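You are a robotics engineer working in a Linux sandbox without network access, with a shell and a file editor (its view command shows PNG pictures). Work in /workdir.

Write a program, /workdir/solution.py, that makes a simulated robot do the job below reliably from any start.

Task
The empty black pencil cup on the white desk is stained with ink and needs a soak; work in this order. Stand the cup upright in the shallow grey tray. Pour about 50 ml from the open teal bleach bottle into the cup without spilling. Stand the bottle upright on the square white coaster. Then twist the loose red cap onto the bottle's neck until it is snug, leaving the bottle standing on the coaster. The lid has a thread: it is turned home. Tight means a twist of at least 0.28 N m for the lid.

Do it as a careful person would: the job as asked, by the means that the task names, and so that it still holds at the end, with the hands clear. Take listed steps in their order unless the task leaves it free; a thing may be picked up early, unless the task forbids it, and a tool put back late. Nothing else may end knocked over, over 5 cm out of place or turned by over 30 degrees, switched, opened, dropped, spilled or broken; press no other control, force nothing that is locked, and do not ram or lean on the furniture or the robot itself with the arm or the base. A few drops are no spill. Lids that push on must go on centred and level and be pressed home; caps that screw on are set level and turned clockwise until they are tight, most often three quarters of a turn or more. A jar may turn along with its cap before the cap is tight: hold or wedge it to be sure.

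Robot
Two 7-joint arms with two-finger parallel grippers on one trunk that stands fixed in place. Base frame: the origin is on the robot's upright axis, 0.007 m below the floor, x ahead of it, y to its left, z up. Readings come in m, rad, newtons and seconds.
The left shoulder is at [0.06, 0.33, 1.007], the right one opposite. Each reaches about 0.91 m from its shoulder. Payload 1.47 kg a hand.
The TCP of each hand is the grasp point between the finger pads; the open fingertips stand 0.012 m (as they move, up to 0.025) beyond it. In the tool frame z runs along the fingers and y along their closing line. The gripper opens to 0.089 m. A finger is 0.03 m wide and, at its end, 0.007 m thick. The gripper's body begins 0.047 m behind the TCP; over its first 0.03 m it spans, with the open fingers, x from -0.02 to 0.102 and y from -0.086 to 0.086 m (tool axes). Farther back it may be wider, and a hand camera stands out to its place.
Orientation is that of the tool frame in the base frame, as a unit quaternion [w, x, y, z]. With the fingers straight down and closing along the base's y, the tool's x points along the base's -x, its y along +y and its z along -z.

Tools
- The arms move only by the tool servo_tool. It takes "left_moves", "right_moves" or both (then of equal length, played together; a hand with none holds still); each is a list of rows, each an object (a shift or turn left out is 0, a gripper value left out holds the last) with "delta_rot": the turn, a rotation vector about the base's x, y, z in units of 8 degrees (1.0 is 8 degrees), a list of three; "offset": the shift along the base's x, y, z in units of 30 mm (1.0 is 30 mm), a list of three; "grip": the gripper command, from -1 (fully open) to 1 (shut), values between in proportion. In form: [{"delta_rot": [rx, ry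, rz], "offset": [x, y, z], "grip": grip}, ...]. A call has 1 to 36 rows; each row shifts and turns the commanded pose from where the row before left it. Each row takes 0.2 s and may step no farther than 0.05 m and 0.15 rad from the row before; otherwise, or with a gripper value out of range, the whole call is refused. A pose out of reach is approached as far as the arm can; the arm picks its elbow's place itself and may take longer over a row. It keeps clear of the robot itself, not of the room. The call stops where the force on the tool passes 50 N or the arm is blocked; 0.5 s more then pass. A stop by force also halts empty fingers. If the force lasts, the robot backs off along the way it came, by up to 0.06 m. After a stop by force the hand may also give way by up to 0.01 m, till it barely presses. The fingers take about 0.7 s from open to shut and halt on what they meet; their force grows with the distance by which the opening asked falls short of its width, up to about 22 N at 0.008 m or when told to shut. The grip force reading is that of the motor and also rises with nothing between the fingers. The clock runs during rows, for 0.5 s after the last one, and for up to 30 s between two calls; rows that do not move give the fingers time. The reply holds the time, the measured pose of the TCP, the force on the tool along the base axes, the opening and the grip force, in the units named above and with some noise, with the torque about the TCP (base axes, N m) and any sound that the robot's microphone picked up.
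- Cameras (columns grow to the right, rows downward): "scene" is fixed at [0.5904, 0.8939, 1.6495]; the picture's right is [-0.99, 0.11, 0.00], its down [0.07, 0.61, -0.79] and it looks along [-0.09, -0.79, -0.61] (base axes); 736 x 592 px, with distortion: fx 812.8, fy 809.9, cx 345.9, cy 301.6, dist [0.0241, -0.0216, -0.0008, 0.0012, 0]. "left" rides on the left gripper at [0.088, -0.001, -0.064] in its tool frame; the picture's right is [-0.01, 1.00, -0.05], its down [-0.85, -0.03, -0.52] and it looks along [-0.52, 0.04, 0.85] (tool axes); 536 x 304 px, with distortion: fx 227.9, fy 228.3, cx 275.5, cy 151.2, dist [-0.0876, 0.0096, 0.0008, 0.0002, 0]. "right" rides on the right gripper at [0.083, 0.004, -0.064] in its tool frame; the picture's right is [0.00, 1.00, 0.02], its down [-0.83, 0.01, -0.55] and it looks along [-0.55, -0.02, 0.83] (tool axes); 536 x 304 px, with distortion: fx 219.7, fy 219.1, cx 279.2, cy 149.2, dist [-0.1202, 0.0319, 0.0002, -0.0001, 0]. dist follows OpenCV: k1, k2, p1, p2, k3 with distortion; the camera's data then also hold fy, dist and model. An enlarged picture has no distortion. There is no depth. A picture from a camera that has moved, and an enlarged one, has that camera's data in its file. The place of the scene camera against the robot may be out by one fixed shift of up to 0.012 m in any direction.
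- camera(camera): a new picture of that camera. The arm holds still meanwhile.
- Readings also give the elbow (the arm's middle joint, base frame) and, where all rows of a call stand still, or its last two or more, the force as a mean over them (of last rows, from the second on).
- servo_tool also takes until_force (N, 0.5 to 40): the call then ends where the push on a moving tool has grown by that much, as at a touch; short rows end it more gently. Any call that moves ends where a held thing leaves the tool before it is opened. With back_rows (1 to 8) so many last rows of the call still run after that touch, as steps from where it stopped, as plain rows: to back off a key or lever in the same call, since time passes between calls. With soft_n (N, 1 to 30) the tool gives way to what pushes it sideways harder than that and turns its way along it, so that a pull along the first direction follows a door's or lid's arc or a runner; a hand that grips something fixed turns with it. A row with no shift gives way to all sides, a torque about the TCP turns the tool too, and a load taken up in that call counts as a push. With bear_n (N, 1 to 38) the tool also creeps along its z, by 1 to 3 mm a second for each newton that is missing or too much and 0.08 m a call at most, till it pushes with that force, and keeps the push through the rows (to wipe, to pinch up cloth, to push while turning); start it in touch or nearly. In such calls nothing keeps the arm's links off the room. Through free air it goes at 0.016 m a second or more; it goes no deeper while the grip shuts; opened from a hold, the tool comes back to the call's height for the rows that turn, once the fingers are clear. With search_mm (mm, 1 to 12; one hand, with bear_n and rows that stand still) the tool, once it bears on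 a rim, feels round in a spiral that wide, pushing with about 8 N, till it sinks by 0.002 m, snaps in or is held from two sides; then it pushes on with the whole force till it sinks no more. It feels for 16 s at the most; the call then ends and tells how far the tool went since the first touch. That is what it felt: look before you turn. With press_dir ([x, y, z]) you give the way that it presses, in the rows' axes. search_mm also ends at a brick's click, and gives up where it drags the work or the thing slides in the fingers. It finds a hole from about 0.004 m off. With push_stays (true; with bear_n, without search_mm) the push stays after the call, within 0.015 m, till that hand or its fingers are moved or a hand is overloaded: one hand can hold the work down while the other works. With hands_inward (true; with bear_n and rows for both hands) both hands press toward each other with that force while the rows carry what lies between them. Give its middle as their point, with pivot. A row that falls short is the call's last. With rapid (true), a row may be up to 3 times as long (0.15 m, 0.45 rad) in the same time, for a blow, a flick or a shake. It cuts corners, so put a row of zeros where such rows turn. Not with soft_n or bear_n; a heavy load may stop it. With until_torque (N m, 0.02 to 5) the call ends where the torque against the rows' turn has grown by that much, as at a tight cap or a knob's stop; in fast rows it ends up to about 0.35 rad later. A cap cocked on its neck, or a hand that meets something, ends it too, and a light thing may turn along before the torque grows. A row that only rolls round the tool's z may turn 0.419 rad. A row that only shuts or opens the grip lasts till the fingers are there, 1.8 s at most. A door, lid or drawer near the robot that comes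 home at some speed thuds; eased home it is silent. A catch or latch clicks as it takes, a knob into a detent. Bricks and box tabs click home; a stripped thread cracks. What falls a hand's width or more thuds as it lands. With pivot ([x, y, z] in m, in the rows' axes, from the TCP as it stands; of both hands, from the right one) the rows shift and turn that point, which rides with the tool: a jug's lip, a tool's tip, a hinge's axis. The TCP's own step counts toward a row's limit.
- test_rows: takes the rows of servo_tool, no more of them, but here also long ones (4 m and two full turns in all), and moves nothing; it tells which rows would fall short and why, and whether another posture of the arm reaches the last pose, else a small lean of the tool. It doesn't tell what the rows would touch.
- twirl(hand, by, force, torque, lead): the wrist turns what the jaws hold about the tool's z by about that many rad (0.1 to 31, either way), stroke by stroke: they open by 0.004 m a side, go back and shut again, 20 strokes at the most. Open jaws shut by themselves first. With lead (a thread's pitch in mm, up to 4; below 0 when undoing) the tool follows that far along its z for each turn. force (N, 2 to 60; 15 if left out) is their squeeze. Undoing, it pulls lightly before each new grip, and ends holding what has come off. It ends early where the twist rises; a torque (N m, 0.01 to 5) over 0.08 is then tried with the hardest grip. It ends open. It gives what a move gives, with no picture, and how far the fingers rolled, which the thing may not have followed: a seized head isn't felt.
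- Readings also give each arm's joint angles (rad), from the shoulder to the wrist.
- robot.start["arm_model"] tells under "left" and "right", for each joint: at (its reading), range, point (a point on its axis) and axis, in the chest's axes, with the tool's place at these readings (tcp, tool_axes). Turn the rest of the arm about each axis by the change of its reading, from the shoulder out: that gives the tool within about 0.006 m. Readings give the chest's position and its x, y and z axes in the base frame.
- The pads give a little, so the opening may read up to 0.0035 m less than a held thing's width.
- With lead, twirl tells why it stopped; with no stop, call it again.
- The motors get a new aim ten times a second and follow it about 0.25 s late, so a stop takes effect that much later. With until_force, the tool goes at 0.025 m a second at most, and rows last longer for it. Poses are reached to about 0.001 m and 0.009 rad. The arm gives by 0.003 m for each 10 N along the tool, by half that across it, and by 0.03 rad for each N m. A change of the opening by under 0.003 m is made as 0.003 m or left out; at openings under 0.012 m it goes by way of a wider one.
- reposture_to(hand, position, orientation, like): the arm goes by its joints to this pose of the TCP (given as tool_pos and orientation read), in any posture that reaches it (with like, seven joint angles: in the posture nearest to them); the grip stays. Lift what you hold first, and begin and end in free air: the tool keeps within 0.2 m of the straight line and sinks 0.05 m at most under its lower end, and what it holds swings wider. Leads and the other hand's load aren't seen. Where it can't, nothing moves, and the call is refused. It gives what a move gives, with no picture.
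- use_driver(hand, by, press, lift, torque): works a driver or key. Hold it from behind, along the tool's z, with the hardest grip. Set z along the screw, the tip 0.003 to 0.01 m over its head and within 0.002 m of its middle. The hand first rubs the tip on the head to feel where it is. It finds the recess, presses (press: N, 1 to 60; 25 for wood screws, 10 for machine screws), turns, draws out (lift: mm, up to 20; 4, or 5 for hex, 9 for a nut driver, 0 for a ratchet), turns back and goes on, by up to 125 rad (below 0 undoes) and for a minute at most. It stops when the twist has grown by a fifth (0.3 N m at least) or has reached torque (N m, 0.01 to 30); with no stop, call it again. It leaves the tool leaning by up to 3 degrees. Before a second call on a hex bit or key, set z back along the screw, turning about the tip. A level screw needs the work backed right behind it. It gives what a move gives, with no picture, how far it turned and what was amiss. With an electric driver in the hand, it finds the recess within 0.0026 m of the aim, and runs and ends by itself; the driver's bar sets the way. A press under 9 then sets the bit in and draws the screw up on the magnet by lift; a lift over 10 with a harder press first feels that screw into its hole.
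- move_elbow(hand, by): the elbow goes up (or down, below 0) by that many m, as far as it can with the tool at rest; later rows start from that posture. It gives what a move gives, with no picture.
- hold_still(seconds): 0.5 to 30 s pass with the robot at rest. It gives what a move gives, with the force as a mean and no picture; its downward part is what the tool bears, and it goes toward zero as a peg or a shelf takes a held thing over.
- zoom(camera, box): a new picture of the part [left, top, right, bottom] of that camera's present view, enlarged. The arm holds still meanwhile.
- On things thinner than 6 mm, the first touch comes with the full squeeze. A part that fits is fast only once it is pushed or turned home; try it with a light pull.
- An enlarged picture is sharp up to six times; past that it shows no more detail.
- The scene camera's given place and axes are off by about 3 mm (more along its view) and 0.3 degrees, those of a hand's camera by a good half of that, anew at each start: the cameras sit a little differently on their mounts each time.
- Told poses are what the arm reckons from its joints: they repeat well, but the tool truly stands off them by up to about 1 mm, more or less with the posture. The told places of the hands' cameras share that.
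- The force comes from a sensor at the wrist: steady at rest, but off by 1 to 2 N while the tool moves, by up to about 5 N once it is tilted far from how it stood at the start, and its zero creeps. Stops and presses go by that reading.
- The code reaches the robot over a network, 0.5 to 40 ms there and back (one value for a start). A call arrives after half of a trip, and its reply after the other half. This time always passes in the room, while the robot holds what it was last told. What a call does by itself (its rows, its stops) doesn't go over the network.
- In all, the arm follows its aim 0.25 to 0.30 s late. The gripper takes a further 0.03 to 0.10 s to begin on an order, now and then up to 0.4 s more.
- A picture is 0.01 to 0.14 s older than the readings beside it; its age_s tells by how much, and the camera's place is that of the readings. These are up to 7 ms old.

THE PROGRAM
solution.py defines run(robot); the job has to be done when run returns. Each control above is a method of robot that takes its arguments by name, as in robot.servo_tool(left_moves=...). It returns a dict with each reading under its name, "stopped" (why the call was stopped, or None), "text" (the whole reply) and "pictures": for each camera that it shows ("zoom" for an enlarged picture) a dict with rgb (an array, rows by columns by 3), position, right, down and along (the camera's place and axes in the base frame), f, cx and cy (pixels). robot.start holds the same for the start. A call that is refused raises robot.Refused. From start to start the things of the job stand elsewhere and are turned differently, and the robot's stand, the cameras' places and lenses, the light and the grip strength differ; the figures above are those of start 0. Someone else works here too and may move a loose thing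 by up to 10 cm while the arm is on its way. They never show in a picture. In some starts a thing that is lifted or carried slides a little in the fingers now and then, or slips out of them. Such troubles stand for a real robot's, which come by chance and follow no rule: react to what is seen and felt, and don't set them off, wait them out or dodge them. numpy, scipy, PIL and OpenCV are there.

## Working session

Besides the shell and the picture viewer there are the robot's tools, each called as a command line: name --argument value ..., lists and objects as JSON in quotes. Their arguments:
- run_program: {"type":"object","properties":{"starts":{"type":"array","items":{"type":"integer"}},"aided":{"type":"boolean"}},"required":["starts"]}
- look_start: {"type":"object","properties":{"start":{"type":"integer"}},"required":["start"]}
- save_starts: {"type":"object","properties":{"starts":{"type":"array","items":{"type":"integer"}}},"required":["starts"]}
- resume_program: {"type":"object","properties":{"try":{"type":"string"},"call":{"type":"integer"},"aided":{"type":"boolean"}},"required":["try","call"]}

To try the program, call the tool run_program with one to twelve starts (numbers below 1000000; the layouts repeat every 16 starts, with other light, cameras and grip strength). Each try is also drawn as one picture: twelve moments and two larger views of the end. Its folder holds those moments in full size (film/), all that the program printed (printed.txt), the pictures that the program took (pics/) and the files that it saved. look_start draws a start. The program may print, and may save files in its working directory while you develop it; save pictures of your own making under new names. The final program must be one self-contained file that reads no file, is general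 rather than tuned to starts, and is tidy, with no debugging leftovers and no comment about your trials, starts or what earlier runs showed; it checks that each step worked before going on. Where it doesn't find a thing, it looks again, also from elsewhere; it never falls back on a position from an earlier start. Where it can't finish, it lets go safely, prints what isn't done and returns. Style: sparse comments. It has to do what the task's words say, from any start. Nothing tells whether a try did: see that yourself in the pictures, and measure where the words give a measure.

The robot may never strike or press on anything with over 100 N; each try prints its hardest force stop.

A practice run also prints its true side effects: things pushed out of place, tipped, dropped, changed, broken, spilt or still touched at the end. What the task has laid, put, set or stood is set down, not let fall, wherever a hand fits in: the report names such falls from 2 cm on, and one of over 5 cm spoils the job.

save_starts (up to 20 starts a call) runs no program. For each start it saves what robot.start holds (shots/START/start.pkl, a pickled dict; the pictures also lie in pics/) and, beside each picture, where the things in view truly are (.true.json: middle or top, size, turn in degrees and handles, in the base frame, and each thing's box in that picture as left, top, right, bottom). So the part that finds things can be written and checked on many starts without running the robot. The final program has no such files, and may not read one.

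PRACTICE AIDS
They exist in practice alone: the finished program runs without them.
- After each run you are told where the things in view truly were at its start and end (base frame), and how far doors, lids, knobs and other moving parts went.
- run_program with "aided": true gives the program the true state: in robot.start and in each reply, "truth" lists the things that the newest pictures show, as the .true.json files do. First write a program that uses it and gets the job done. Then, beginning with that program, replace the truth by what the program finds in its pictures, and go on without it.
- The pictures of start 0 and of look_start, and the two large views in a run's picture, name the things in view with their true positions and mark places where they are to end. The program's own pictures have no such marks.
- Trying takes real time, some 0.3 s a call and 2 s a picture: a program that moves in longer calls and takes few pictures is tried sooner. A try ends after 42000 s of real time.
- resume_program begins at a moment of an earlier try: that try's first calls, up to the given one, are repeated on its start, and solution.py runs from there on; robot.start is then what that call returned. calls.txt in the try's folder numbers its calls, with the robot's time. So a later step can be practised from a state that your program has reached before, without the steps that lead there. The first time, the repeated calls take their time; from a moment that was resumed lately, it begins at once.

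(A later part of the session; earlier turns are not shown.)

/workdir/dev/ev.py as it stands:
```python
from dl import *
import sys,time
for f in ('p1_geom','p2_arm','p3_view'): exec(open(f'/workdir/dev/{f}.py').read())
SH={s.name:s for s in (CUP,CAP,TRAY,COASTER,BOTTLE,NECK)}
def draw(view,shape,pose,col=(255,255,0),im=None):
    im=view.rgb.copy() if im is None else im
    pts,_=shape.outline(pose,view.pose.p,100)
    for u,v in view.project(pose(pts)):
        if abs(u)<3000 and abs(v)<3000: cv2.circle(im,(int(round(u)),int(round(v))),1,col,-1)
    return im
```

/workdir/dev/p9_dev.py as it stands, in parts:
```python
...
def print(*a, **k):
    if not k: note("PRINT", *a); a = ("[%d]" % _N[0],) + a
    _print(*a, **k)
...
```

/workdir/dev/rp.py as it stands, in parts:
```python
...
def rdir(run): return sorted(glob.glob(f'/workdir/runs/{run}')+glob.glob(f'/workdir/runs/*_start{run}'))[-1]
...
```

```bash
cd /workdir/runs; ls | tail -5; for r in 022_start2 022_start5; do echo == $r; grep -e "level" $r/log.txt | cut -c1-120; done; awk '/stand_bottle/{p=1} p' 022_start5/log.txt | cut -c1-190
```

```text
018_start3
019_start2
020_start2
022_start2
022_start5
== 022_start2
    level None raw None shine -2.62 tilt 0.00 poured 0.0
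    level None raw None shine -2.75 tilt 85.63 poured 0.0
    level None raw None shine -2.74 tilt 86.10 poured 0.0
    level None raw None shine -2.74 tilt 86.78 poured 0.0
    level None raw None shine -2.72 tilt 87.23 poured 0.0
    level None raw None shine -2.73 tilt 88.28 poured 0.0
    level None raw None shine -2.74 tilt 88.80 poured 0.0
    level None raw None shine -1.98 tilt 89.72 poured 0.0
    level None raw None shine -1.80 tilt 89.70 poured 0.0
    level None raw None shine -2.37 tilt 90.58 poured 0.0
    level None raw None shine -1.71 tilt 90.40 poured 0.0
    level None raw None shine -1.01 tilt 90.98 poured 8.7
    level 23.3 raw 23.2831285539165 shine -1.01 tilt 91.49 poured 13.0
    level 16.8 raw 16.763852558819682 shine -0.98 tilt 91.32 poured 23.3
    level 41.0 raw 40.97830625489358 shine -1.02 tilt 91.72 poured 20.9
    level 54.0 raw 54.01685824508723 shine -1.02 tilt 91.72 poured 35.6
    level 52.2 raw 52.154207960773846 shine -0.98 tilt 0.16 poured 48.3
== 022_start5
    level None raw 100.58311535292167 shine -2.70 tilt 0.00 poured 0.0
    level None raw 69.84938566175093 shine -2.79 tilt 86.26 poured 0.0
    level None raw 21.420478269603127 shine -2.78 tilt 87.29 poured 0.0
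    level None raw 152.7373233136962 shine -2.79 tilt 87.85 poured 0.0
    level None raw 136.90479589703253 shine -2.78 tilt 88.30 poured 0.0
    level None raw 40.97830625489358 shine -2.76 tilt 89.19 poured 0.0
    level None raw 146.2180473185994 shine -2.77 tilt 89.92 poured 0.0
    level None raw 37.25300568626683 shine -2.80 tilt 90.84 poured 0.0
    level None raw None shine -1.86 tilt 91.33 poured 0.0
    level None raw None shine -2.30 tilt 91.34 poured 0.0
    level None raw None shine -2.55 tilt 92.01 poured 0.0
    level 14.9 raw 14.901202274506309 shine -1.03 tilt 92.53 poured 0.0
    level 68.9 raw 68.91806051959425 shine -1.04 tilt 92.35 poured 14.9
    level 26.1 raw 26.077103980386568 shine -0.82 tilt 0.26 poured 47.6
    level 27.9 raw 27.93975426469995 shine -0.99 tilt 91.54 poured 26.1
    level 31.7 raw 31.665054833326703 shine -1.00 tilt 91.31 poured 27.9
    level 33.5 raw 33.527705117640075 shine -1.03 tilt 91.59 poured 31.7
    level 33.5 raw 33.527705117640075 shine -1.00 tilt 92.15 poured 33.8
    level 34.5 raw 34.45903025979677 shine -1.03 tilt 92.27 poured 34.7
    level 38.2 raw 38.18433082842352 shine -0.95 tilt 92.58 poured 35.7
    level 44.7 raw 44.703606823520346 shine -0.96 tilt 93.19 poured 37.7
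    level 48.4 raw 48.428907392147096 shine -1.00 tilt 93.19 poured 44.3
    level 51.2 raw 51.222882818617165 shine -0.87 tilt 0.08 poured 48.9
157 151.2   left=1 [0.5622, -0.0967, 0.9139] open 0.0676 F [-0.2, -0.6, -4.6]   stand_bottle>tip
158 153.7   right=10 [0.6689, -0.2879, 1.1433] open 0.0693 F [-0.2, 0.2, -0.3]   stand_bottle>take_cap>watch
159  camera right stand_bottle>take_cap>find>look
    fit#177 cap share 1.00 [ 0.6874 -0.236   0.7496] yaw 1 tilt 0.0 d [ 2.4  1.9 -0.3] ERR [ 0.4 -2.   0.6] yaw 0 tilt 0.0/0
    fit#178 cap share 0.38 [ 0.7307 -0.4475  0.7498] yaw 0 tilt 0.0 d [ 0.7  0.4 -0. ] ERR [  43.7 -213.5    0.8] yaw -0 tilt 0.0/0
    fit#179 cap share 0.24 [ 0.6829 -0.4503  0.7499] yaw -0 tilt 0.0 d [2.9 2.6 0. ] ERR [  -4.1 -216.3    0.9] yaw -0 tilt 0.0/0
    fit#180 cap share 0.14 [ 0.6175 -0.3035  0.7499] yaw 0 tilt 0.0 d [ 2.5 -0.6 -0. ] ERR [-69.5 -69.5   0.9] yaw -0 tilt 0.0/0
160  zoom right stand_bottle>take_cap>find>look
    fit#181 cap share 0.90 [ 0.6863 -0.2361  0.7493] yaw 1 tilt 0.0 d [-1.2 -0.1 -0.3] ERR [-0.7 -2.1  0.3] yaw -0 tilt 0.0/0
161 155.0   right=2 [0.6547, -0.2491, 1.1426] open 0.0693 F [0.2, -0.4, -0.2]   stand_bottle>take_cap>watch
162  zoom right stand_bottle>take_cap>find>look
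    fit#184 cap share 1.00 [ 0.6863 -0.2368  0.75  ] yaw 1 tilt 0.0 d [ 0.  -0.7  0.2] ERR [-0.7 -2.8  1. ] yaw -0 tilt 0.0/0
163  zoom right stand_bottle>take_cap
164 156.1   right=1 [0.6548, -0.2491, 1.1425] open 0.0525 F [0.2, -0.25, -0.43]   stand_bottle>take_cap
165 158.1   right=7 [0.6289, -0.2262, 0.9134] open 0.0525 F [0.1, 0.0, 0.0]   stand_bottle>take_cap>approach
166  zoom right stand_bottle>take_cap>approach>confirm>look
    fit#187 cap share 1.00 [ 0.6866 -0.2374  0.7505] yaw 0 tilt 0.0 d [ 0.3 -0.6  0.6] ERR [-0.4 -3.4  1.5] yaw 0 tilt 0.0/0
167 159.3   right=3 [0.665, -0.2331, 0.8244] open 0.0525 F [-0.7, 0.0, -0.2]   stand_bottle>take_cap>approach
168  zoom right stand_bottle>take_cap>approach>confirm>look
    fit#190 cap share 0.85 [ 0.6858 -0.2375  0.7501] yaw -0 tilt 0.0 d [-0.8 -0.1  0.3] ERR [-1.2 -3.5  1.1] yaw 0 tilt 0.0/0
169 160.1   right=1 [0.6653, -0.235, 0.8202] open 0.0525 F [-0.3, 0.2, -0.1]   stand_bottle>take_cap>approach
170 163.5   right=14 until_force=5 [0.6801, -0.2366, 0.782] open 0.0525 F [-0.1, -0.1, 0.1]   stand_bottle>take_cap>approach
171  zoom right stand_bottle>take_cap>approach>confirm>look
    fit#193 cap share 0.83 [ 0.6865 -0.237   0.7518] yaw -1 tilt 0.0 d [0.7 0.5 1.9] ERR [-0.5 -3.   2.8] yaw 0 tilt 0.0/0
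172 164.8   right=1 [0.6802, -0.2363, 0.7822] open 0.0353 F [-0.25, 0.04, 0.17]   stand_bottle>take_cap
173 167.3   right=10 [0.6274, -0.227, 0.9114] open 0.0353 F [-0.1, -0.2, -0.5]   stand_bottle>take_cap
      TRUE moved lid [0.633, -0.227, 0.893] -94.0 0
174 169.5   right=8 [0.5417, -0.2577, 1.1432] open 0.0353 F [-0.2, 0.3, -0.9]   stand_bottle>watch
      TRUE moved lid [0.551, -0.257, 1.126] -86.0 11
175  camera right stand_bottle>find>look
    fit#196 coaster share 0.51 [ 0.5719 -0.2122  0.7502] yaw 77 tilt 0.0 d [-0.6  0.5  0.3] ERR [ 0.9 -0.2  0.7] yaw -0 tilt 0.0/0
    fit#197 coaster share 0.24 [ 0.6689 -0.2243  0.7499] yaw 78 tilt 0.0 d [ 1.4 -1.6 -0. ] ERR [ 97.9 -12.3   0.4] yaw 1 tilt 0.0/0
    fit#199 coaster share 0.27 [ 0.5751 -0.1685  0.7499] yaw 2 tilt 0.0 d [-2.4 -0.8  0. ] ERR [ 4.1 43.5  0.4] yaw 15 tilt 0.0/0
176 cpu4.2 zoom right stand_bottle>find>look
    fit#200 coaster share 0.55 [ 0.5703 -0.2145  0.7509] yaw 77 tilt 0.0 d [-1.6 -2.3  0.7] ERR [-0.7 -2.5  1.4] yaw 0 tilt 0.0/0
177  zoom right stand_bottle>find>look
    fit#203 coaster share 0.34 [ 0.6646 -0.2235  0.7496] yaw 77 tilt 0.0 d [-4.3  0.8 -0.3] ERR [ 93.6 -11.5   0.1] yaw -0 tilt 0.0/0
    fit#204 coaster share 0.32 [ 0.6682 -0.2237  0.7499] yaw 76 tilt 0.0 d [-0.7  0.6  0. ] ERR [ 97.2 -11.7   0.4] yaw -1 tilt 0.0/0
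178  zoom right stand_bottle>check_load
    fit#206 bottle share 0.57 [ 0.5657 -0.0968  0.7725] yaw -16 tilt 0.8 d [-2.9  1.5 -2.3] ERR [ 0.3  2.5 -5. ] yaw -1 tilt 0.8/1
    fit#208 bottle share 0.41 [ 0.5574 -0.0873  0.7776] yaw -16 tilt 3.1 d [-6.9  4.1  2.6] ERR [-3.3  4.6 -0.1] yaw -1 tilt 3.1/1
179 176.8   left=11 [0.5681, -0.216, 0.9162] open 0.0676 F [-0.3, -0.4, -4.6]   stand_bottle
      TRUE moved bleach bottle [0.57, -0.217, 0.911] -22.0 2
180 178.2   right=4 [0.5397, -0.3661, 1.1432] open 0.0353 F [0.0, 0.1, -0.6]   stand_bottle>watch
      TRUE moved lid [0.55, -0.367, 1.126] -91.0 12
181  zoom right stand_bottle>check_load
    fit#209 bottle share 0.54 [ 0.5696 -0.2157  0.7777] yaw -23 tilt 0.3 d [-0.3 -1.1  3. ] ERR [ 0.   0.8 -2.8] yaw -1 tilt 0.3/2
    fit#211 bottle share 0.41 [ 0.5616 -0.2006  0.7856] yaw -24 tilt 5.5 d [-4.5  3.6 10.3] ERR [-3.8  4.6  4.5] yaw -2 tilt 5.5/2
182  zoom right stand_bottle>check_coaster
    fit#212 coaster share 0.22 [ 0.5714 -0.2133  0.7499] yaw 77 tilt 0.0 d [1.  1.1 0. ] ERR [ 0.4 -1.3  0.4] yaw -0 tilt 0.0/0
183  camera right stand_bottle>check_coaster
    fit#215 coaster share 0.19 [ 0.6542 -0.0744  0.7499] yaw 4 tilt 0.0 d [3.9 0.1 0. ] ERR [ 83.2 137.6   0.4] yaw 17 tilt 0.0/0
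    fit#216 coaster share 0.15 [ 0.6606 -0.215   0.7499] yaw 0 tilt 0.0 d [ 0.3 -3.   0. ] ERR [89.6 -3.   0.4] yaw 13 tilt 0.0/0
    fit#217 coaster share 0.21 [ 0.638  -0.0754  0.7499] yaw 4 tilt 0.0 d [-4.8 -0.9 -0. ] ERR [ 67.  136.6   0.4] yaw 17 tilt 0.0/0
    fit#218 coaster share 0.26 [ 0.5619 -0.2489  0.7499] yaw 79 tilt 0.0 d [-1.  3. -0.] ERR [ -9.1 -36.9   0.4] yaw 2 tilt 0.0/0
184 cpu0.9 zoom right stand_bottle>check_coaster
    fit#219 coaster share 0.00 [ 0.5619 -0.2489  0.7499] yaw 79 tilt 0.0 d [0. 0. 0.] ERR [ -9.1 -36.9   0.4] yaw 2 tilt 0.0/0
185  zoom right stand_bottle>check_coaster
    fit#222 coaster share 0.12 [ 0.6528 -0.0708  0.75  ] yaw -3 tilt 0.0 d [-1.4  3.6  0. ] ERR [ 81.8 141.2   0.5] yaw 10 tilt 0.0/0
    fit#223 coaster share 0.15 [ 0.6556 -0.0726  0.7499] yaw 1 tilt 0.0 d [ 1.4  1.8 -0.1] ERR [ 84.6 139.4   0.4] yaw 14 tilt 0.0/0
    fit#224 coaster share 0.10 [ 0.6566 -0.0732  0.7499] yaw 5 tilt 0.0 d [2.4 1.2 0. ] ERR [ 85.6 138.8   0.4] yaw 18 tilt 0.0/0
186 181.1   left=1 [0.5696, -0.2132, 0.9068] open 0.0676 F [-0.2, -0.6, -4.5]   stand_bottle
      TRUE moved bleach bottle [0.571, -0.215, 0.902] -22.0 2
187 183.2   left=9 until_force=3.5 [0.5691, -0.2144, 0.8927] open 0.0676 F [0.4, -1.1, -2.8] STOP stopped in row 8 (left hand): the force on the tool changed by as much as was asked; the com
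      TRUE moved bleach bottle [0.571, -0.216, 0.888] -22.0 1
188 185.0   left=1 [0.5683, -0.2151, 0.8929] open 0.0888 F [0.11, -0.47, -2.04]   stand_bottle
189  zoom right stand_bottle>check_coaster
    fit#225 coaster share 0.14 [ 0.5726 -0.2123  0.7499] yaw 75 tilt 0.0 d [2.2 2.1 0. ] ERR [ 1.6 -0.3  0.4] yaw -2 tilt 0.0/0
190  camera right stand_bottle>check_coaster
    fit#228 coaster share 0.19 [ 0.6598 -0.0735  0.7498] yaw 5 tilt 0.0 d [ 2.  -1.5 -0.1] ERR [ 88.8 138.5   0.3] yaw 18 tilt 0.0/0
    fit#229 coaster share 0.20 [ 0.639  -0.0753  0.7499] yaw 4 tilt 0.0 d [-3.9 -0.8 -0. ] ERR [ 68.  136.7   0.4] yaw 17 tilt 0.0/0
    fit#230 coaster share 0.12 [ 0.6521 -0.2305  0.7499] yaw 8 tilt 0.0 d [ 1.8 -1.  -0. ] ERR [ 81.1 -18.5   0.4] yaw 21 tilt 0.0/0
    fit#231 coaster share 0.23 [ 0.6445 -0.2435  0.7499] yaw 57 tilt 0.0 d [ 4.2 -6.5  0. ] ERR [ 73.5 -31.5   0.4] yaw -20 tilt 0.0/0
191 cpu0.9 zoom right stand_bottle>check_coaster
    fit#232 coaster share 0.14 [ 0.6598 -0.0743  0.7496] yaw 10 tilt 0.0 d [ 0.  -0.8 -0.2] ERR [ 88.8 137.7   0.1] yaw 23 tilt 0.0/0
    fit#233 coaster share 0.18 [ 0.6586 -0.0733  0.7497] yaw 8 tilt 0.0 d [-1.2  0.2 -0.1] ERR [ 87.6 138.7   0.2] yaw 21 tilt 0.0/0
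192  zoom right stand_bottle>check_coaster
    fit#235 coaster share 0.13 [ 0.6413 -0.0767  0.7498] yaw 9 tilt 0.0 d [ 2.3 -1.4 -0.1] ERR [ 70.3 135.3   0.3] yaw 22 tilt 0.0/0
    fit#236 coaster share 0.11 [ 0.6384 -0.0744  0.7498] yaw 3 tilt 0.0 d [-0.5  0.9 -0.1] ERR [ 67.4 137.6   0.3] yaw 16 tilt 0.0/0
193  zoom right stand_bottle>find>look
    fit#238 bottle share 0.50 [ 0.5711 -0.2127  0.7571] yaw -25 tilt 0.0 d [1.5 3.  0.3] ERR [0.1 1.3 0.6] yaw -2 tilt 0.0/0
194  camera right stand_bottle>find>look
    fit#241 bottle share 0.42 [ 0.5714 -0.2126  0.7565] yaw -20 tilt 0.0 d [ 1.9 -6.9 -0.4] ERR [ 0.4  1.4 -0. ] yaw 3 tilt 0.0/0
    fit#242 bottle share 0.44 [ 0.5716 -0.2116  0.7563] yaw 150 tilt 0.0 d [  2.1 -20.9  -0.6] ERR [ 0.6  2.4 -0.2] yaw -7 tilt 0.0/0
    fit#243 bottle share 0.13 [ 0.5569 -0.2427  0.7568] yaw -3 tilt 0.0 d [ 2.4  2.9 -0.1] ERR [-14.1 -28.7   0.3] yaw 20 tilt 0.0/0
    fit#244 bottle share 0.31 [ 0.5903 -0.1681  0.7569] yaw 52 tilt 0.0 d [-4.3 -2.4  0. ] ERR [19.3 45.9  0.4] yaw 75 tilt 0.0/0
195  zoom right stand_bottle>find>look
    fit#245 bottle share 0.51 [ 0.571  -0.2125  0.7569] yaw -25 tilt 0.0 d [-0.5  0.1  0.4] ERR [-0.   1.5  0.4] yaw -2 tilt 0.0/0
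196  zoom right stand_bottle>find>look
    fit#248 bottle share 0.51 [ 0.5711 -0.2124  0.7567] yaw 155 tilt 0.0 d [-0.5 -0.9  0.4] ERR [0.1 1.6 0.2] yaw -2 tilt 0.0/0
197 188.7   left=1 [0.5684, -0.2146, 0.8932] open 0.0676 F [-0.04, -0.07, -1.56]   close_bottle
198 190.2   right=5 [0.5069, -0.2262, 1.0827] open 0.0353 F [-0.2, 0.3, -0.5]   close_bottle>seat_cap
      TRUE moved lid [0.512, -0.225, 1.064] -71.0 0
199  zoom right close_bottle>seat_cap>confirm>look
    fit#251 bottle share 0.68 [ 0.5726 -0.2188  0.7579] yaw 156 tilt 0.0 d [ 1.5 -6.4  1. ] ERR [ 1.6 -2.8  1.4] yaw -1 tilt 0.0/1
    fit#253 bottle share 0.30 [ 0.5681 -0.212   0.7573] yaw 161 tilt 0.0 d [-2.9  0.4  0.4] ERR [-2.9  4.   0.8] yaw 4 tilt 0.0/1
200  zoom right close_bottle>seat_cap>check_load
    fit#254 cap share 0.92 [ 0.514  -0.2265  1.0544] yaw 22 tilt 0.3 d [ 1.  -2.2  4. ] ERR [ 2.  -1.6  4.4] yaw -0 tilt 0.3/0
201 192.0   right=5 [0.5657, -0.2194, 1.07] open 0.0353 F [0.1, 0.2, -0.4]   close_bottle>seat_cap
      TRUE moved lid [0.571, -0.218, 1.051] -71.0 0
202  zoom right close_bottle>seat_cap>check_load
    fit#257 cap share 0.96 [ 0.5735 -0.2197  1.0422] yaw 22 tilt 0.8 d [0.5 0.  0.6] ERR [ 2.3 -1.8  5.2] yaw 0 tilt 0.8/0
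203 192.8   right=1 [0.5645, -0.2184, 1.0579] open 0.0353 F [0.1, 0.4, 0.1]   close_bottle>seat_cap
      TRUE moved lid [0.57, -0.217, 1.039] -71.0 1
204 194.3   right=15 until_force=4 [0.5649, -0.2179, 1.0524] open 0.0353 F [-0.1, 0.4, 0.5] STOP stopped in row 5 (right hand): the force on the tool changed by as much as was asked; the com
      TRUE moved lid [0.57, -0.216, 1.034] -71.0 1
205 200.8   right=3 bear_n=6 search_mm=6 press_dir=[0, 0, -1] [0.5662, -0.2195, 1.031] open 0.0353 F [-0.44, 0.84, 4.08] STOP stopped in row 3 (right hand): it sank and bears again, or is he
      extra {'the right tool went since the first touch': [0.001, -0.0022, -0.0213]}
      TRUE moved lid [0.572, -0.218, 1.012] -71.0 1
206 201.8   right=1 [0.5661, -0.2197, 1.0309] open 0.0605 F [-0.23, 0.4, -0.13]   close_bottle>seat_cap
207 203.2   right=4 [0.5732, -0.2197, 1.0321] open 0.0605 F [-0.2, 0.0, -0.5]   close_bottle
208  zoom right close_bottle>sight_cap
    fit#260 cap share 0.89 [ 0.5742 -0.2196  0.9998] yaw -0 tilt 1.2 d [ 0.4 -0.1 -3.3] ERR [ 1.9 -2.7  1.8] yaw -0 tilt 1.2/1
209 204.0   right=1 [0.5749, -0.2194, 1.0291] open 0.0605 F [-0.4, 0.3, 0.0]   close_bottle
210 230.7  twirl by=7 force=20 torque=0.42 lead=3.5 [0.5717, -0.218, 1.0268] open 0.0525 F [0.15, 0.24, -0.5] STOP the twist at the wrist rose to the torque asked for 4.573 close_bottle
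      extra {'strokes': 4}
      TRUE moved lid [0.57, -0.216, 1.009] 21.0 0
211 242.8  twirl by=7 force=20 torque=0.42 lead=3.5 [0.5722, -0.2179, 1.027] open 0.0536 F [-0.03, 0.32, -0.41] STOP the twist at the wrist rose to the torque asked for 0.017 close_bottle
      extra {'strokes': 2}
212  zoom right close_bottle>sight_cap
    fit#263 cap share 0.91 [ 0.5718 -0.2203  0.9985] yaw 0 tilt 1.3 d [-2.4 -0.4 -1.3] ERR [ 1.5 -4.1  3.5] yaw 0 tilt 1.3/0
213 243.9   right=1 [0.5722, -0.2179, 1.0273] open 0.0596 F [-0.11, 0.25, -0.41]   close_bottle
214 245.1   right=3 [0.5717, -0.2174, 1.072] open 0.0596 F [-0.1, -0.1, -0.9]   close_bottle
215 246.0   left=1 [0.5689, -0.2146, 0.8927] open 0.0884 F [-0.17, -0.35, -2.13]   close_bottle
216 248.2   left=8 [0.4478, -0.1665, 0.8937] open 0.0884 F [0.3, -0.2, -2.0]   close_bottle
217 250.0   right=6 [0.5421, -0.369, 1.1427] open 0.0596 F [0.2, 0.4, -0.4]   close_bottle>watch
218  zoom right close_bottle>confirm>look
    fit#266 bottle share 0.37 [ 0.5692 -0.2153  0.7575] yaw 154 tilt 0.0 d [-3.4  3.6  0.6] ERR [-0.8 -0.3  1. ] yaw 1 tilt 0.0/0
    fit#268 bottle share 0.36 [ 0.5698 -0.2138  0.757 ] yaw 146 tilt 0.0 d [-2.8  5.1  0.1] ERR [-0.2  1.2  0.5] yaw -7 tilt 0.0/0
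219  camera right close_bottle>confirm>look
    fit#269 bottle share 0.34 [ 0.5697 -0.2148  0.7567] yaw 154 tilt 0.0 d [-2.9  9.1 -0.2] ERR [-0.3  0.2  0.2] yaw 1 tilt 0.0/0
    fit#270 bottle share 0.29 [ 0.5738 -0.3898  0.7569] yaw 36 tilt 0.0 d [6.2 4.  0. ] ERR [   3.8 -174.8    0.4] yaw 63 tilt 0.0/0
    fit#271 bottle share 0.15 [ 0.5662 -0.2503  0.7569] yaw 56 tilt 0.0 d [-6.4 -1.5  0. ] ERR [ -3.8 -35.3   0.4] yaw 83 tilt 0.0/0
    fit#272 bottle share 0.25 [ 0.5864 -0.1695  0.7569] yaw 50 tilt 0.0 d [ 3.8 -5.7 -0. ] ERR [16.4 45.5  0.4] yaw 77 tilt 0.0/0
220  zoom right close_bottle>confirm>look
    fit#273 bottle share 0.35 [ 0.5694 -0.2145  0.7571] yaw 151 tilt 0.0 d [-0.2  0.3  0.5] ERR [-0.6  0.5  0.6] yaw -2 tilt 0.0/0
221  zoom right close_bottle>confirm>look
    fit#276 bottle share 0.20 [ 0.5738 -0.3903  0.7568] yaw 35 tilt 0.0 d [ 0.  -0.5 -0.1] ERR [   3.8 -175.3    0.3] yaw 62 tilt 0.0/0
PRINT Setback: the bottle is no longer where it was.
222 251.7  hold_still seconds=0.5 [0.448, -0.1666, 0.8935] open 0.0884 F [0.09, -0.48, -2.0]   recover
223 252.7  hold_still seconds=0.5 [0.448, -0.1666, 0.8935] open 0.0884 F [0.08, -0.49, -2.04]   recover
224 254.0   left=1 [0.4481, -0.1666, 0.8935] open 0.0 F [0.09, -0.52, -2.06]   close_bottle
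PRINT Setback: the fingers did not close on the bottle.
225 255.1  hold_still seconds=0.5 [0.4481, -0.1666, 0.8935] open 0.0 F [0.05, -0.52, -2.07]   recover
226 256.1  hold_still seconds=0.5 [0.4481, -0.1666, 0.8935] open 0.0 F [0.06, -0.52, -2.08]   recover
227 256.8   left=1 [0.4481, -0.1666, 0.8935] open 0.0 F [0.07, -0.5, -2.1]   close_bottle
PRINT Setback: the fingers did not close on the bottle.
228 257.9  hold_still seconds=0.5 [0.4481, -0.1666, 0.8935] open 0.0 F [0.08, -0.5, -2.09]   recover
229 258.9  hold_still seconds=0.5 [0.4481, -0.1666, 0.8935] open 0.0 F [0.08, -0.52, -2.08]   recover
230 259.6   left=1 [0.4481, -0.1666, 0.8935] open 0.0 F [0.06, -0.53, -2.11]   close_bottle
PRINT Setback: the fingers did not close on the bottle.
231 260.6  hold_still seconds=0.5 [0.4481, -0.1666, 0.8935] open 0.0 F [0.07, -0.53, -2.08]   recover
232 261.6  hold_still seconds=0.5 [0.4481, -0.1666, 0.8935] open 0.0 F [0.07, -0.5, -2.1]   recover
233 262.4   left=1 [0.4481, -0.1666, 0.8935] open 0.0 F [0.06, -0.49, -2.11]   close_bottle
PRINT Setback: the fingers did not close on the bottle.
234 263.4  hold_still seconds=0.5 [0.4481, -0.1666, 0.8935] open 0.0 F [0.07, -0.51, -2.13]   recover
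235 264.4  hold_still seconds=0.5 [0.4481, -0.1666, 0.8935] open 0.0 F [0.08, -0.49, -2.13]   recover
PRINT Not done: twist the cap tight.
```

```bash
cd /workdir/dev && for r in 022_start2 022_start5; do grep -B3 "level [0-9]" ../runs/$r/log.txt | grep zoom | awk '{printf $1" "}'; echo; done; python3 rp.py 3 .85 5:f200 f206 f209 f238 f251 f266 f254 f260 f263
```

```text
109 112 115 118 122 
112 115 122 128 131 134 137 140 143 146 149 156 
```

View /tmp/m.png

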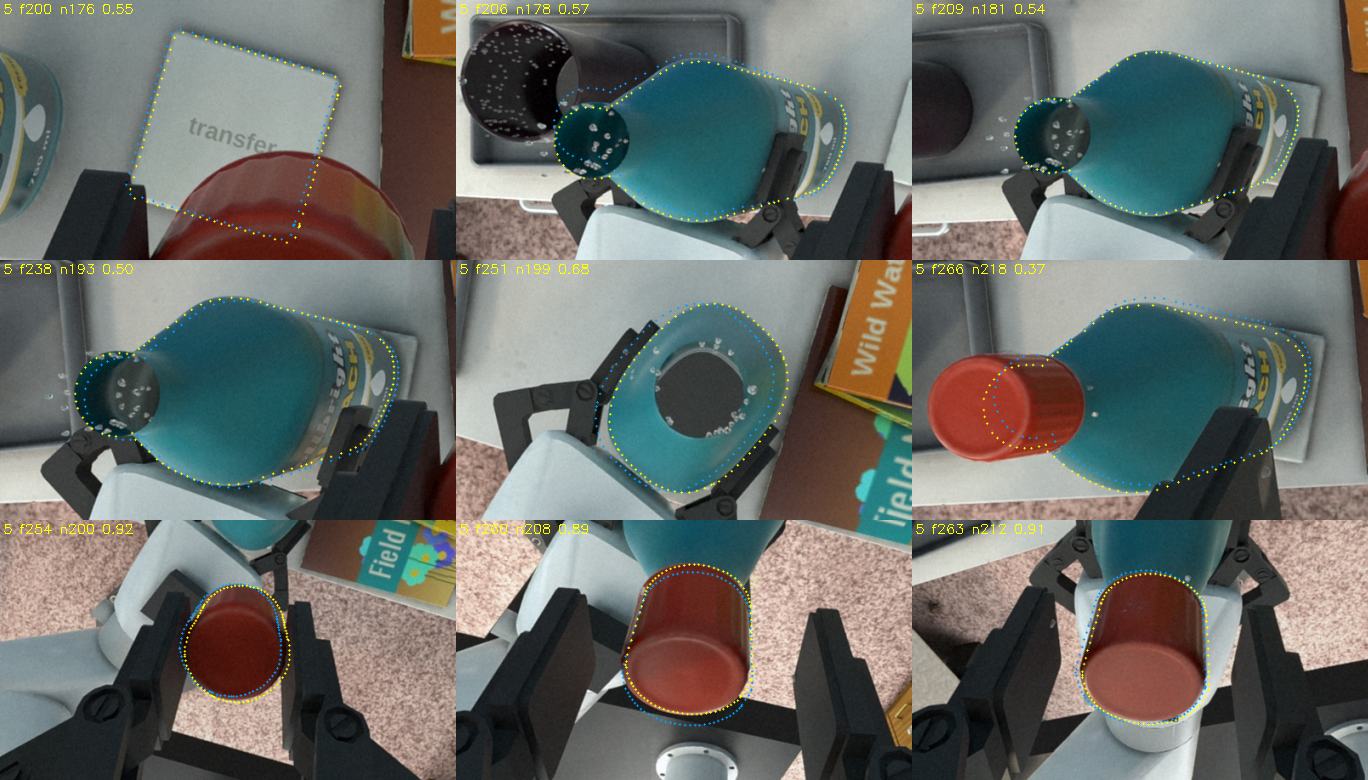

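```bash
cd /workdir/dev && cat > errs.py <<'EOF'
"""best fit per picture, with error against truth"""
import sys,re,glob
from rp import rdir
for run in sys.argv[1:]:
    print('==',run); best=None; head=''
    def flush():
        if best and best[0]>=.4: print(head[:48].ljust(48),best[1])
    for l in open(rdir(run)+'/log.txt'):
        m=re.match(r'\s+fit#(\d+) (\w+) share ([\d.]+).*ERR (.*)',l)
        if m:
            if not best or float(m[3])>best[0]: best=(float(m[3]),f'f{m[1]} {m[2]} {m[3]} {m[4]}')
        elif l[0].isdigit():
            if 'trickle' not in head and 'camera' not in head: flush()
            best=None; head=re.sub(r'cpu\S+|zoom|>look|>confirm|>find','',l.strip()); head=' '.join(head.split())
    flush()
EOF
python3 errs.py 5 | head -36; python3 errs.py 2 | grep -v "take_bottle>appr"; python3 rp.py 4 .68 2:106 109 112 115 118 122 5:112 115 122 128 143 146
```

```text
== 5
3 right survey                                   f6 bottle 1.00 [-1.1 -1.8 -0. ] yaw 1 tilt 0.0/0
5 right survey                                   f9 bottle 0.96 [-0.4 -2.5  1.2] yaw 0 tilt 0.0/0
8 right survey                                   f12 bottle 0.79 [-0.4 -2.4  5.2] yaw 1 tilt 0.0/0
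11 right place_cup>take_cup                      f17 tray 0.94 [-0.4 -2.7  4.6] yaw -1 tilt 0.0/0
14 left place_cup>take_cup                       f24 cup 0.72 [-2.9  0.8  2.9] yaw 0 tilt 0.0/0
18 left place_cup>take_cup>approach              f27 cup 0.80 [-2.  -0.8  1.5] yaw -0 tilt 0.0/0
20 left place_cup>take_cup>approach              f30 cup 0.77 [-1.6 -0.5  1.1] yaw -0 tilt 0.0/0
23 left place_cup>take_cup>approach              f33 cup 0.57 [ 2.3 -1.   2.2] yaw 0 tilt 0.0/0
26 left place_cup>check_load                     f37 cup 0.64 [-1.4 -0.7  0.2] yaw 0 tilt 1.8/0
27 right place_cup                               f39 tray 0.96 [-0.5 -1.9  4.8] yaw -0 tilt 0.0/0
29 left place_cup>check_load                     f42 cup 0.76 [ 1.8 -0.7  2.5] yaw -0 tilt 3.6/2
30 right place_cup                               f45 tray 0.67 [-0.6 -2.   5.3] yaw -0 tilt 0.0/0
35 right place_cup                               f48 tray 0.93 [-0.4 -0.9  1.8] yaw -0 tilt 0.0/0
36 right place_cup                               f51 cup 0.51 [ 1.7 -0.7 -0.3] yaw 0 tilt 0.0/0
38 right place_cup                               f58 cup 0.50 [ 1.7 -0.2 -0.9] yaw 0 tilt 0.0/0
41 right pour>take_bottle>face_bottle            f64 bottle 0.95 [-0.  -2.6  1.3] yaw 1 tilt 0.0/0
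44 right pour>take_bottle>face_bottle>approach   f67 bottle 0.74 [ 1.1 -0.9  1.4] yaw 0 tilt 0.0/0
47 right pour>take_bottle>face_bottle>approach   f70 bottle 0.76 [ 1.  -0.7  3. ] yaw 0 tilt 0.0/0
53 right pour>take_bottle>face_bottle            f73 bottle 1.00 [ 0.4 -2.6  1.3] yaw -1 tilt 0.0/0
57 right pour>take_bottle                        f76 bottle 1.00 [ 0.5 -2.6  1.3] yaw -1 tilt 0.0/0
59 right pour>take_bottle>approach               f79 bottle 1.00 [ 0.6 -2.7  1.3] yaw -1 tilt 0.0/0
61 right pour>take_bottle>approach               f82 bottle 1.00 [ 0.6 -2.7  1.3] yaw -1 tilt 0.0/0
64 right pour>take_bottle>approach               f85 bottle 1.00 [ 0.6 -2.7  1.1] yaw -0 tilt 0.0/0
70 right pour>check_load                         f88 bottle 0.58 [ 0.5 -0.3 -2.8] yaw -0 tilt 0.9/1
72 right pour>inspect_cup                        f91 cup 0.51 [ 1.6 -2.9  0.6] yaw -0 tilt 0.0/0
74 right pour>inspect_cup                        f98 cup 0.53 [ 2.  -2.4 -0.5] yaw -0 tilt 0.0/0
76 right pour>inspect_cup                        f104 cup 0.70 [ 1.8 -3.8  0.9] yaw -0 tilt 0.0/0
79 right pour>check_load                         f105 bottle 0.54 [ 1.6 -3.7 -1. ] yaw -1 tilt 73.1/71
118 right pour>inspect_cup                       f131 cup 0.50 [ 0.6 -4.2  2.1] yaw 0 tilt 0.0/0
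120 right pour>inspect_cup                       f138 cup 0.46 [ 0.9 -4.2  1.7] yaw -0 tilt 0.0/0
122 right pour>inspect_cup                       f144 cup 0.68 [ 1.8 -3.7  0.9] yaw 0 tilt 0.0/0
125 right pour>check_load                        f145 bottle 0.53 [ 2.6 -3.4 -1.1] yaw -1 tilt 78.3/76
152 right pour>inspect_cup                       f163 cup 0.49 [ 0.8 -4.3  1.8] yaw -0 tilt 0.0/0
154 right pour>inspect_cup                       f170 cup 0.49 [ 1.1 -4.   1.2] yaw 0 tilt 0.0/0
156 right pour>inspect_cup                       f176 cup 0.79 [ 1.5 -3.9  0.9] yaw 0 tilt 0.0/0
== 2
3 right survey                                   f6 bottle 0.72 [ 0.3  5.4 -8.7] yaw 4 tilt 0.0/0
5 right survey                                   f9 bottle 0.99 [-1.   0.7 -6.5] yaw -0 tilt 0.0/0
8 right survey                                   f12 bottle 0.80 [-0.9  0.8  3.2] yaw 0 tilt 0.0/0
11 right place_cup>take_cup                      f17 tray 0.97 [-1.4  3.2  1.3] yaw -0 tilt 0.0/0
14 left place_cup>take_cup                       f24 cup 0.82 [-3.3 -0.9  1.9] yaw 0 tilt 0.0/0
18 left place_cup>take_cup>approach              f27 cup 0.82 [ 0.  -0.3  1.2] yaw -0 tilt 0.0/0
20 left place_cup>take_cup>approach              f30 cup 0.82 [ 0.4 -0.3  1.8] yaw 0 tilt 0.0/0
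23 left place_cup>take_cup>approach              f33 cup 0.71 [ 0.5 -0.1  2. ] yaw 0 tilt 0.0/0
26 left place_cup>check_load                     f36 cup 0.67 [0.1 0.  2.3] yaw 0 tilt 1.5/1
27 right place_cup                               f39 tray 0.94 [-1.4  2.9  1.9] yaw -0 tilt 0.0/0
29 left place_cup>check_load                     f42 cup 0.72 [ 0.8 -0.3  2.4] yaw 0 tilt 1.0/0
30 right place_cup                               f45 tray 0.71 [-1.4  2.9  2.4] yaw -0 tilt 0.0/0
35 right place_cup                               f48 tray 0.96 [-1.4  2.4  0.5] yaw -0 tilt 0.0/0
36 right place_cup                               f51 cup 0.63 [-0.4  0.9  2.5] yaw 0 tilt 0.0/0
38 right pour>take_bottle>face_bottle            f54 bottle 1.00 [-1.3  1.   0.3] yaw -0 tilt 0.0/0
41 right pour>take_bottle>face_bottle>approach   f57 bottle 0.58 [-1.1  0.8  2.4] yaw 0 tilt 0.0/0
44 right pour>take_bottle>face_bottle>approach   f60 bottle 0.73 [-0.8  0.8  3.1] yaw -2 tilt 0.0/0
50 right pour>take_bottle>face_bottle            f63 bottle 0.99 [-1.3  0.7  0.5] yaw 0 tilt 0.0/0
54 right pour>take_bottle                        f66 bottle 0.99 [-1.1  1.   0.7] yaw 0 tilt 0.0/0
67 right pour>check_load                         f78 bottle 0.60 [ 0.   1.9 -2.8] yaw 0 tilt 1.5/0
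69 right pour>inspect_cup                        f81 cup 0.68 [-0.9  0.   2.4] yaw -0 tilt 0.0/0
70 right pour>inspect_cup                        f84 cup 0.80 [0.4 1.2 1.1] yaw -0 tilt 0.0/0
73 right pour>check_load                         f85 bottle 0.63 [ 2.1  0.8 -1.9] yaw -0 tilt 72.0/71
121 right pour>inspect_cup                       f117 cup 0.66 [-0.9 -0.3  2.4] yaw -0 tilt 0.0/0
122 right pour>inspect_cup                       f120 cup 0.80 [0.4 0.5 1.1] yaw -0 tilt 0.0/0
126 right stand_bottle>take_cap                  f125 cap 0.92 [-0.7  1.5  0.2] yaw 0 tilt 0.0/0
128 right stand_bottle>take_cap                  f128 cap 1.00 [ 0.2  1.8 -0.1] yaw 0 tilt 0.0/0
132 right stand_bottle>take_cap>approach         f131 cap 1.00 [-0.8  0.6  0.3] yaw -0 tilt 0.0/0
134 right stand_bottle>take_cap>approach         f134 cap 0.83 [-1.3  0.5 -0.1] yaw 0 tilt 0.0/0
137 right stand_bottle>take_cap>approach         f137 cap 0.87 [-0.2  0.5  1.1] yaw -0 tilt 0.0/0
142 right stand_bottle                           f144 coaster 1.00 [-0.7  1.2  0.5] yaw 0 tilt 0.0/0
143 right stand_bottle>check_load                f147 bottle 0.61 [-0.2  4.2 -4.6] yaw -1 tilt 1.1/0
146 right stand_bottle>check_load                f150 bottle 0.61 [-0.1  3.6 -3.4] yaw 0 tilt 0.5/1
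147 right stand_bottle>check_coaster             f153 coaster 0.43 [-0.8  2.1  0.8] yaw 0 tilt 0.0/0
155 right stand_bottle                           f169 bottle 0.50 [-0.4  2.8  0.6] yaw -0 tilt 0.0/0
157 right stand_bottle                           f176 bottle 0.50 [-0.3  3.   0.2] yaw -1 tilt 0.0/0
158 right stand_bottle                           f179 bottle 0.51 [-0.3  2.9  0.7] yaw -3 tilt 0.0/0
161 right close_bottle>seat_cap                  f182 bottle 0.64 [-0.6  0.1  0.4] yaw 0 tilt 0.0/1
162 right close_bottle>seat_cap>check_load       f185 cap 0.81 [ 0.7 -0.1  2.3] yaw -0 tilt 0.8/0
164 right close_bottle>seat_cap>check_load       f188 cap 0.92 [0.7 1.  2.2] yaw -0 tilt 0.7/1
169 right close_bottle>sight_cap                 f191 cap 0.93 [-0.9  0.7  0.8] yaw 0 tilt 3.4/0
173 right close_bottle>sight_cap                 f194 cap 0.88 [0.1 0.3 1.3] yaw 0 tilt 0.7/0
179 right close_bottle                           f197 bottle 0.47 [-0.5  0.9  1.5] yaw 1 tilt 0.0/0
181 right close_bottle                           f204 bottle 0.46 [-0.5  0.9  1.4] yaw 1 tilt 0.0/0
```

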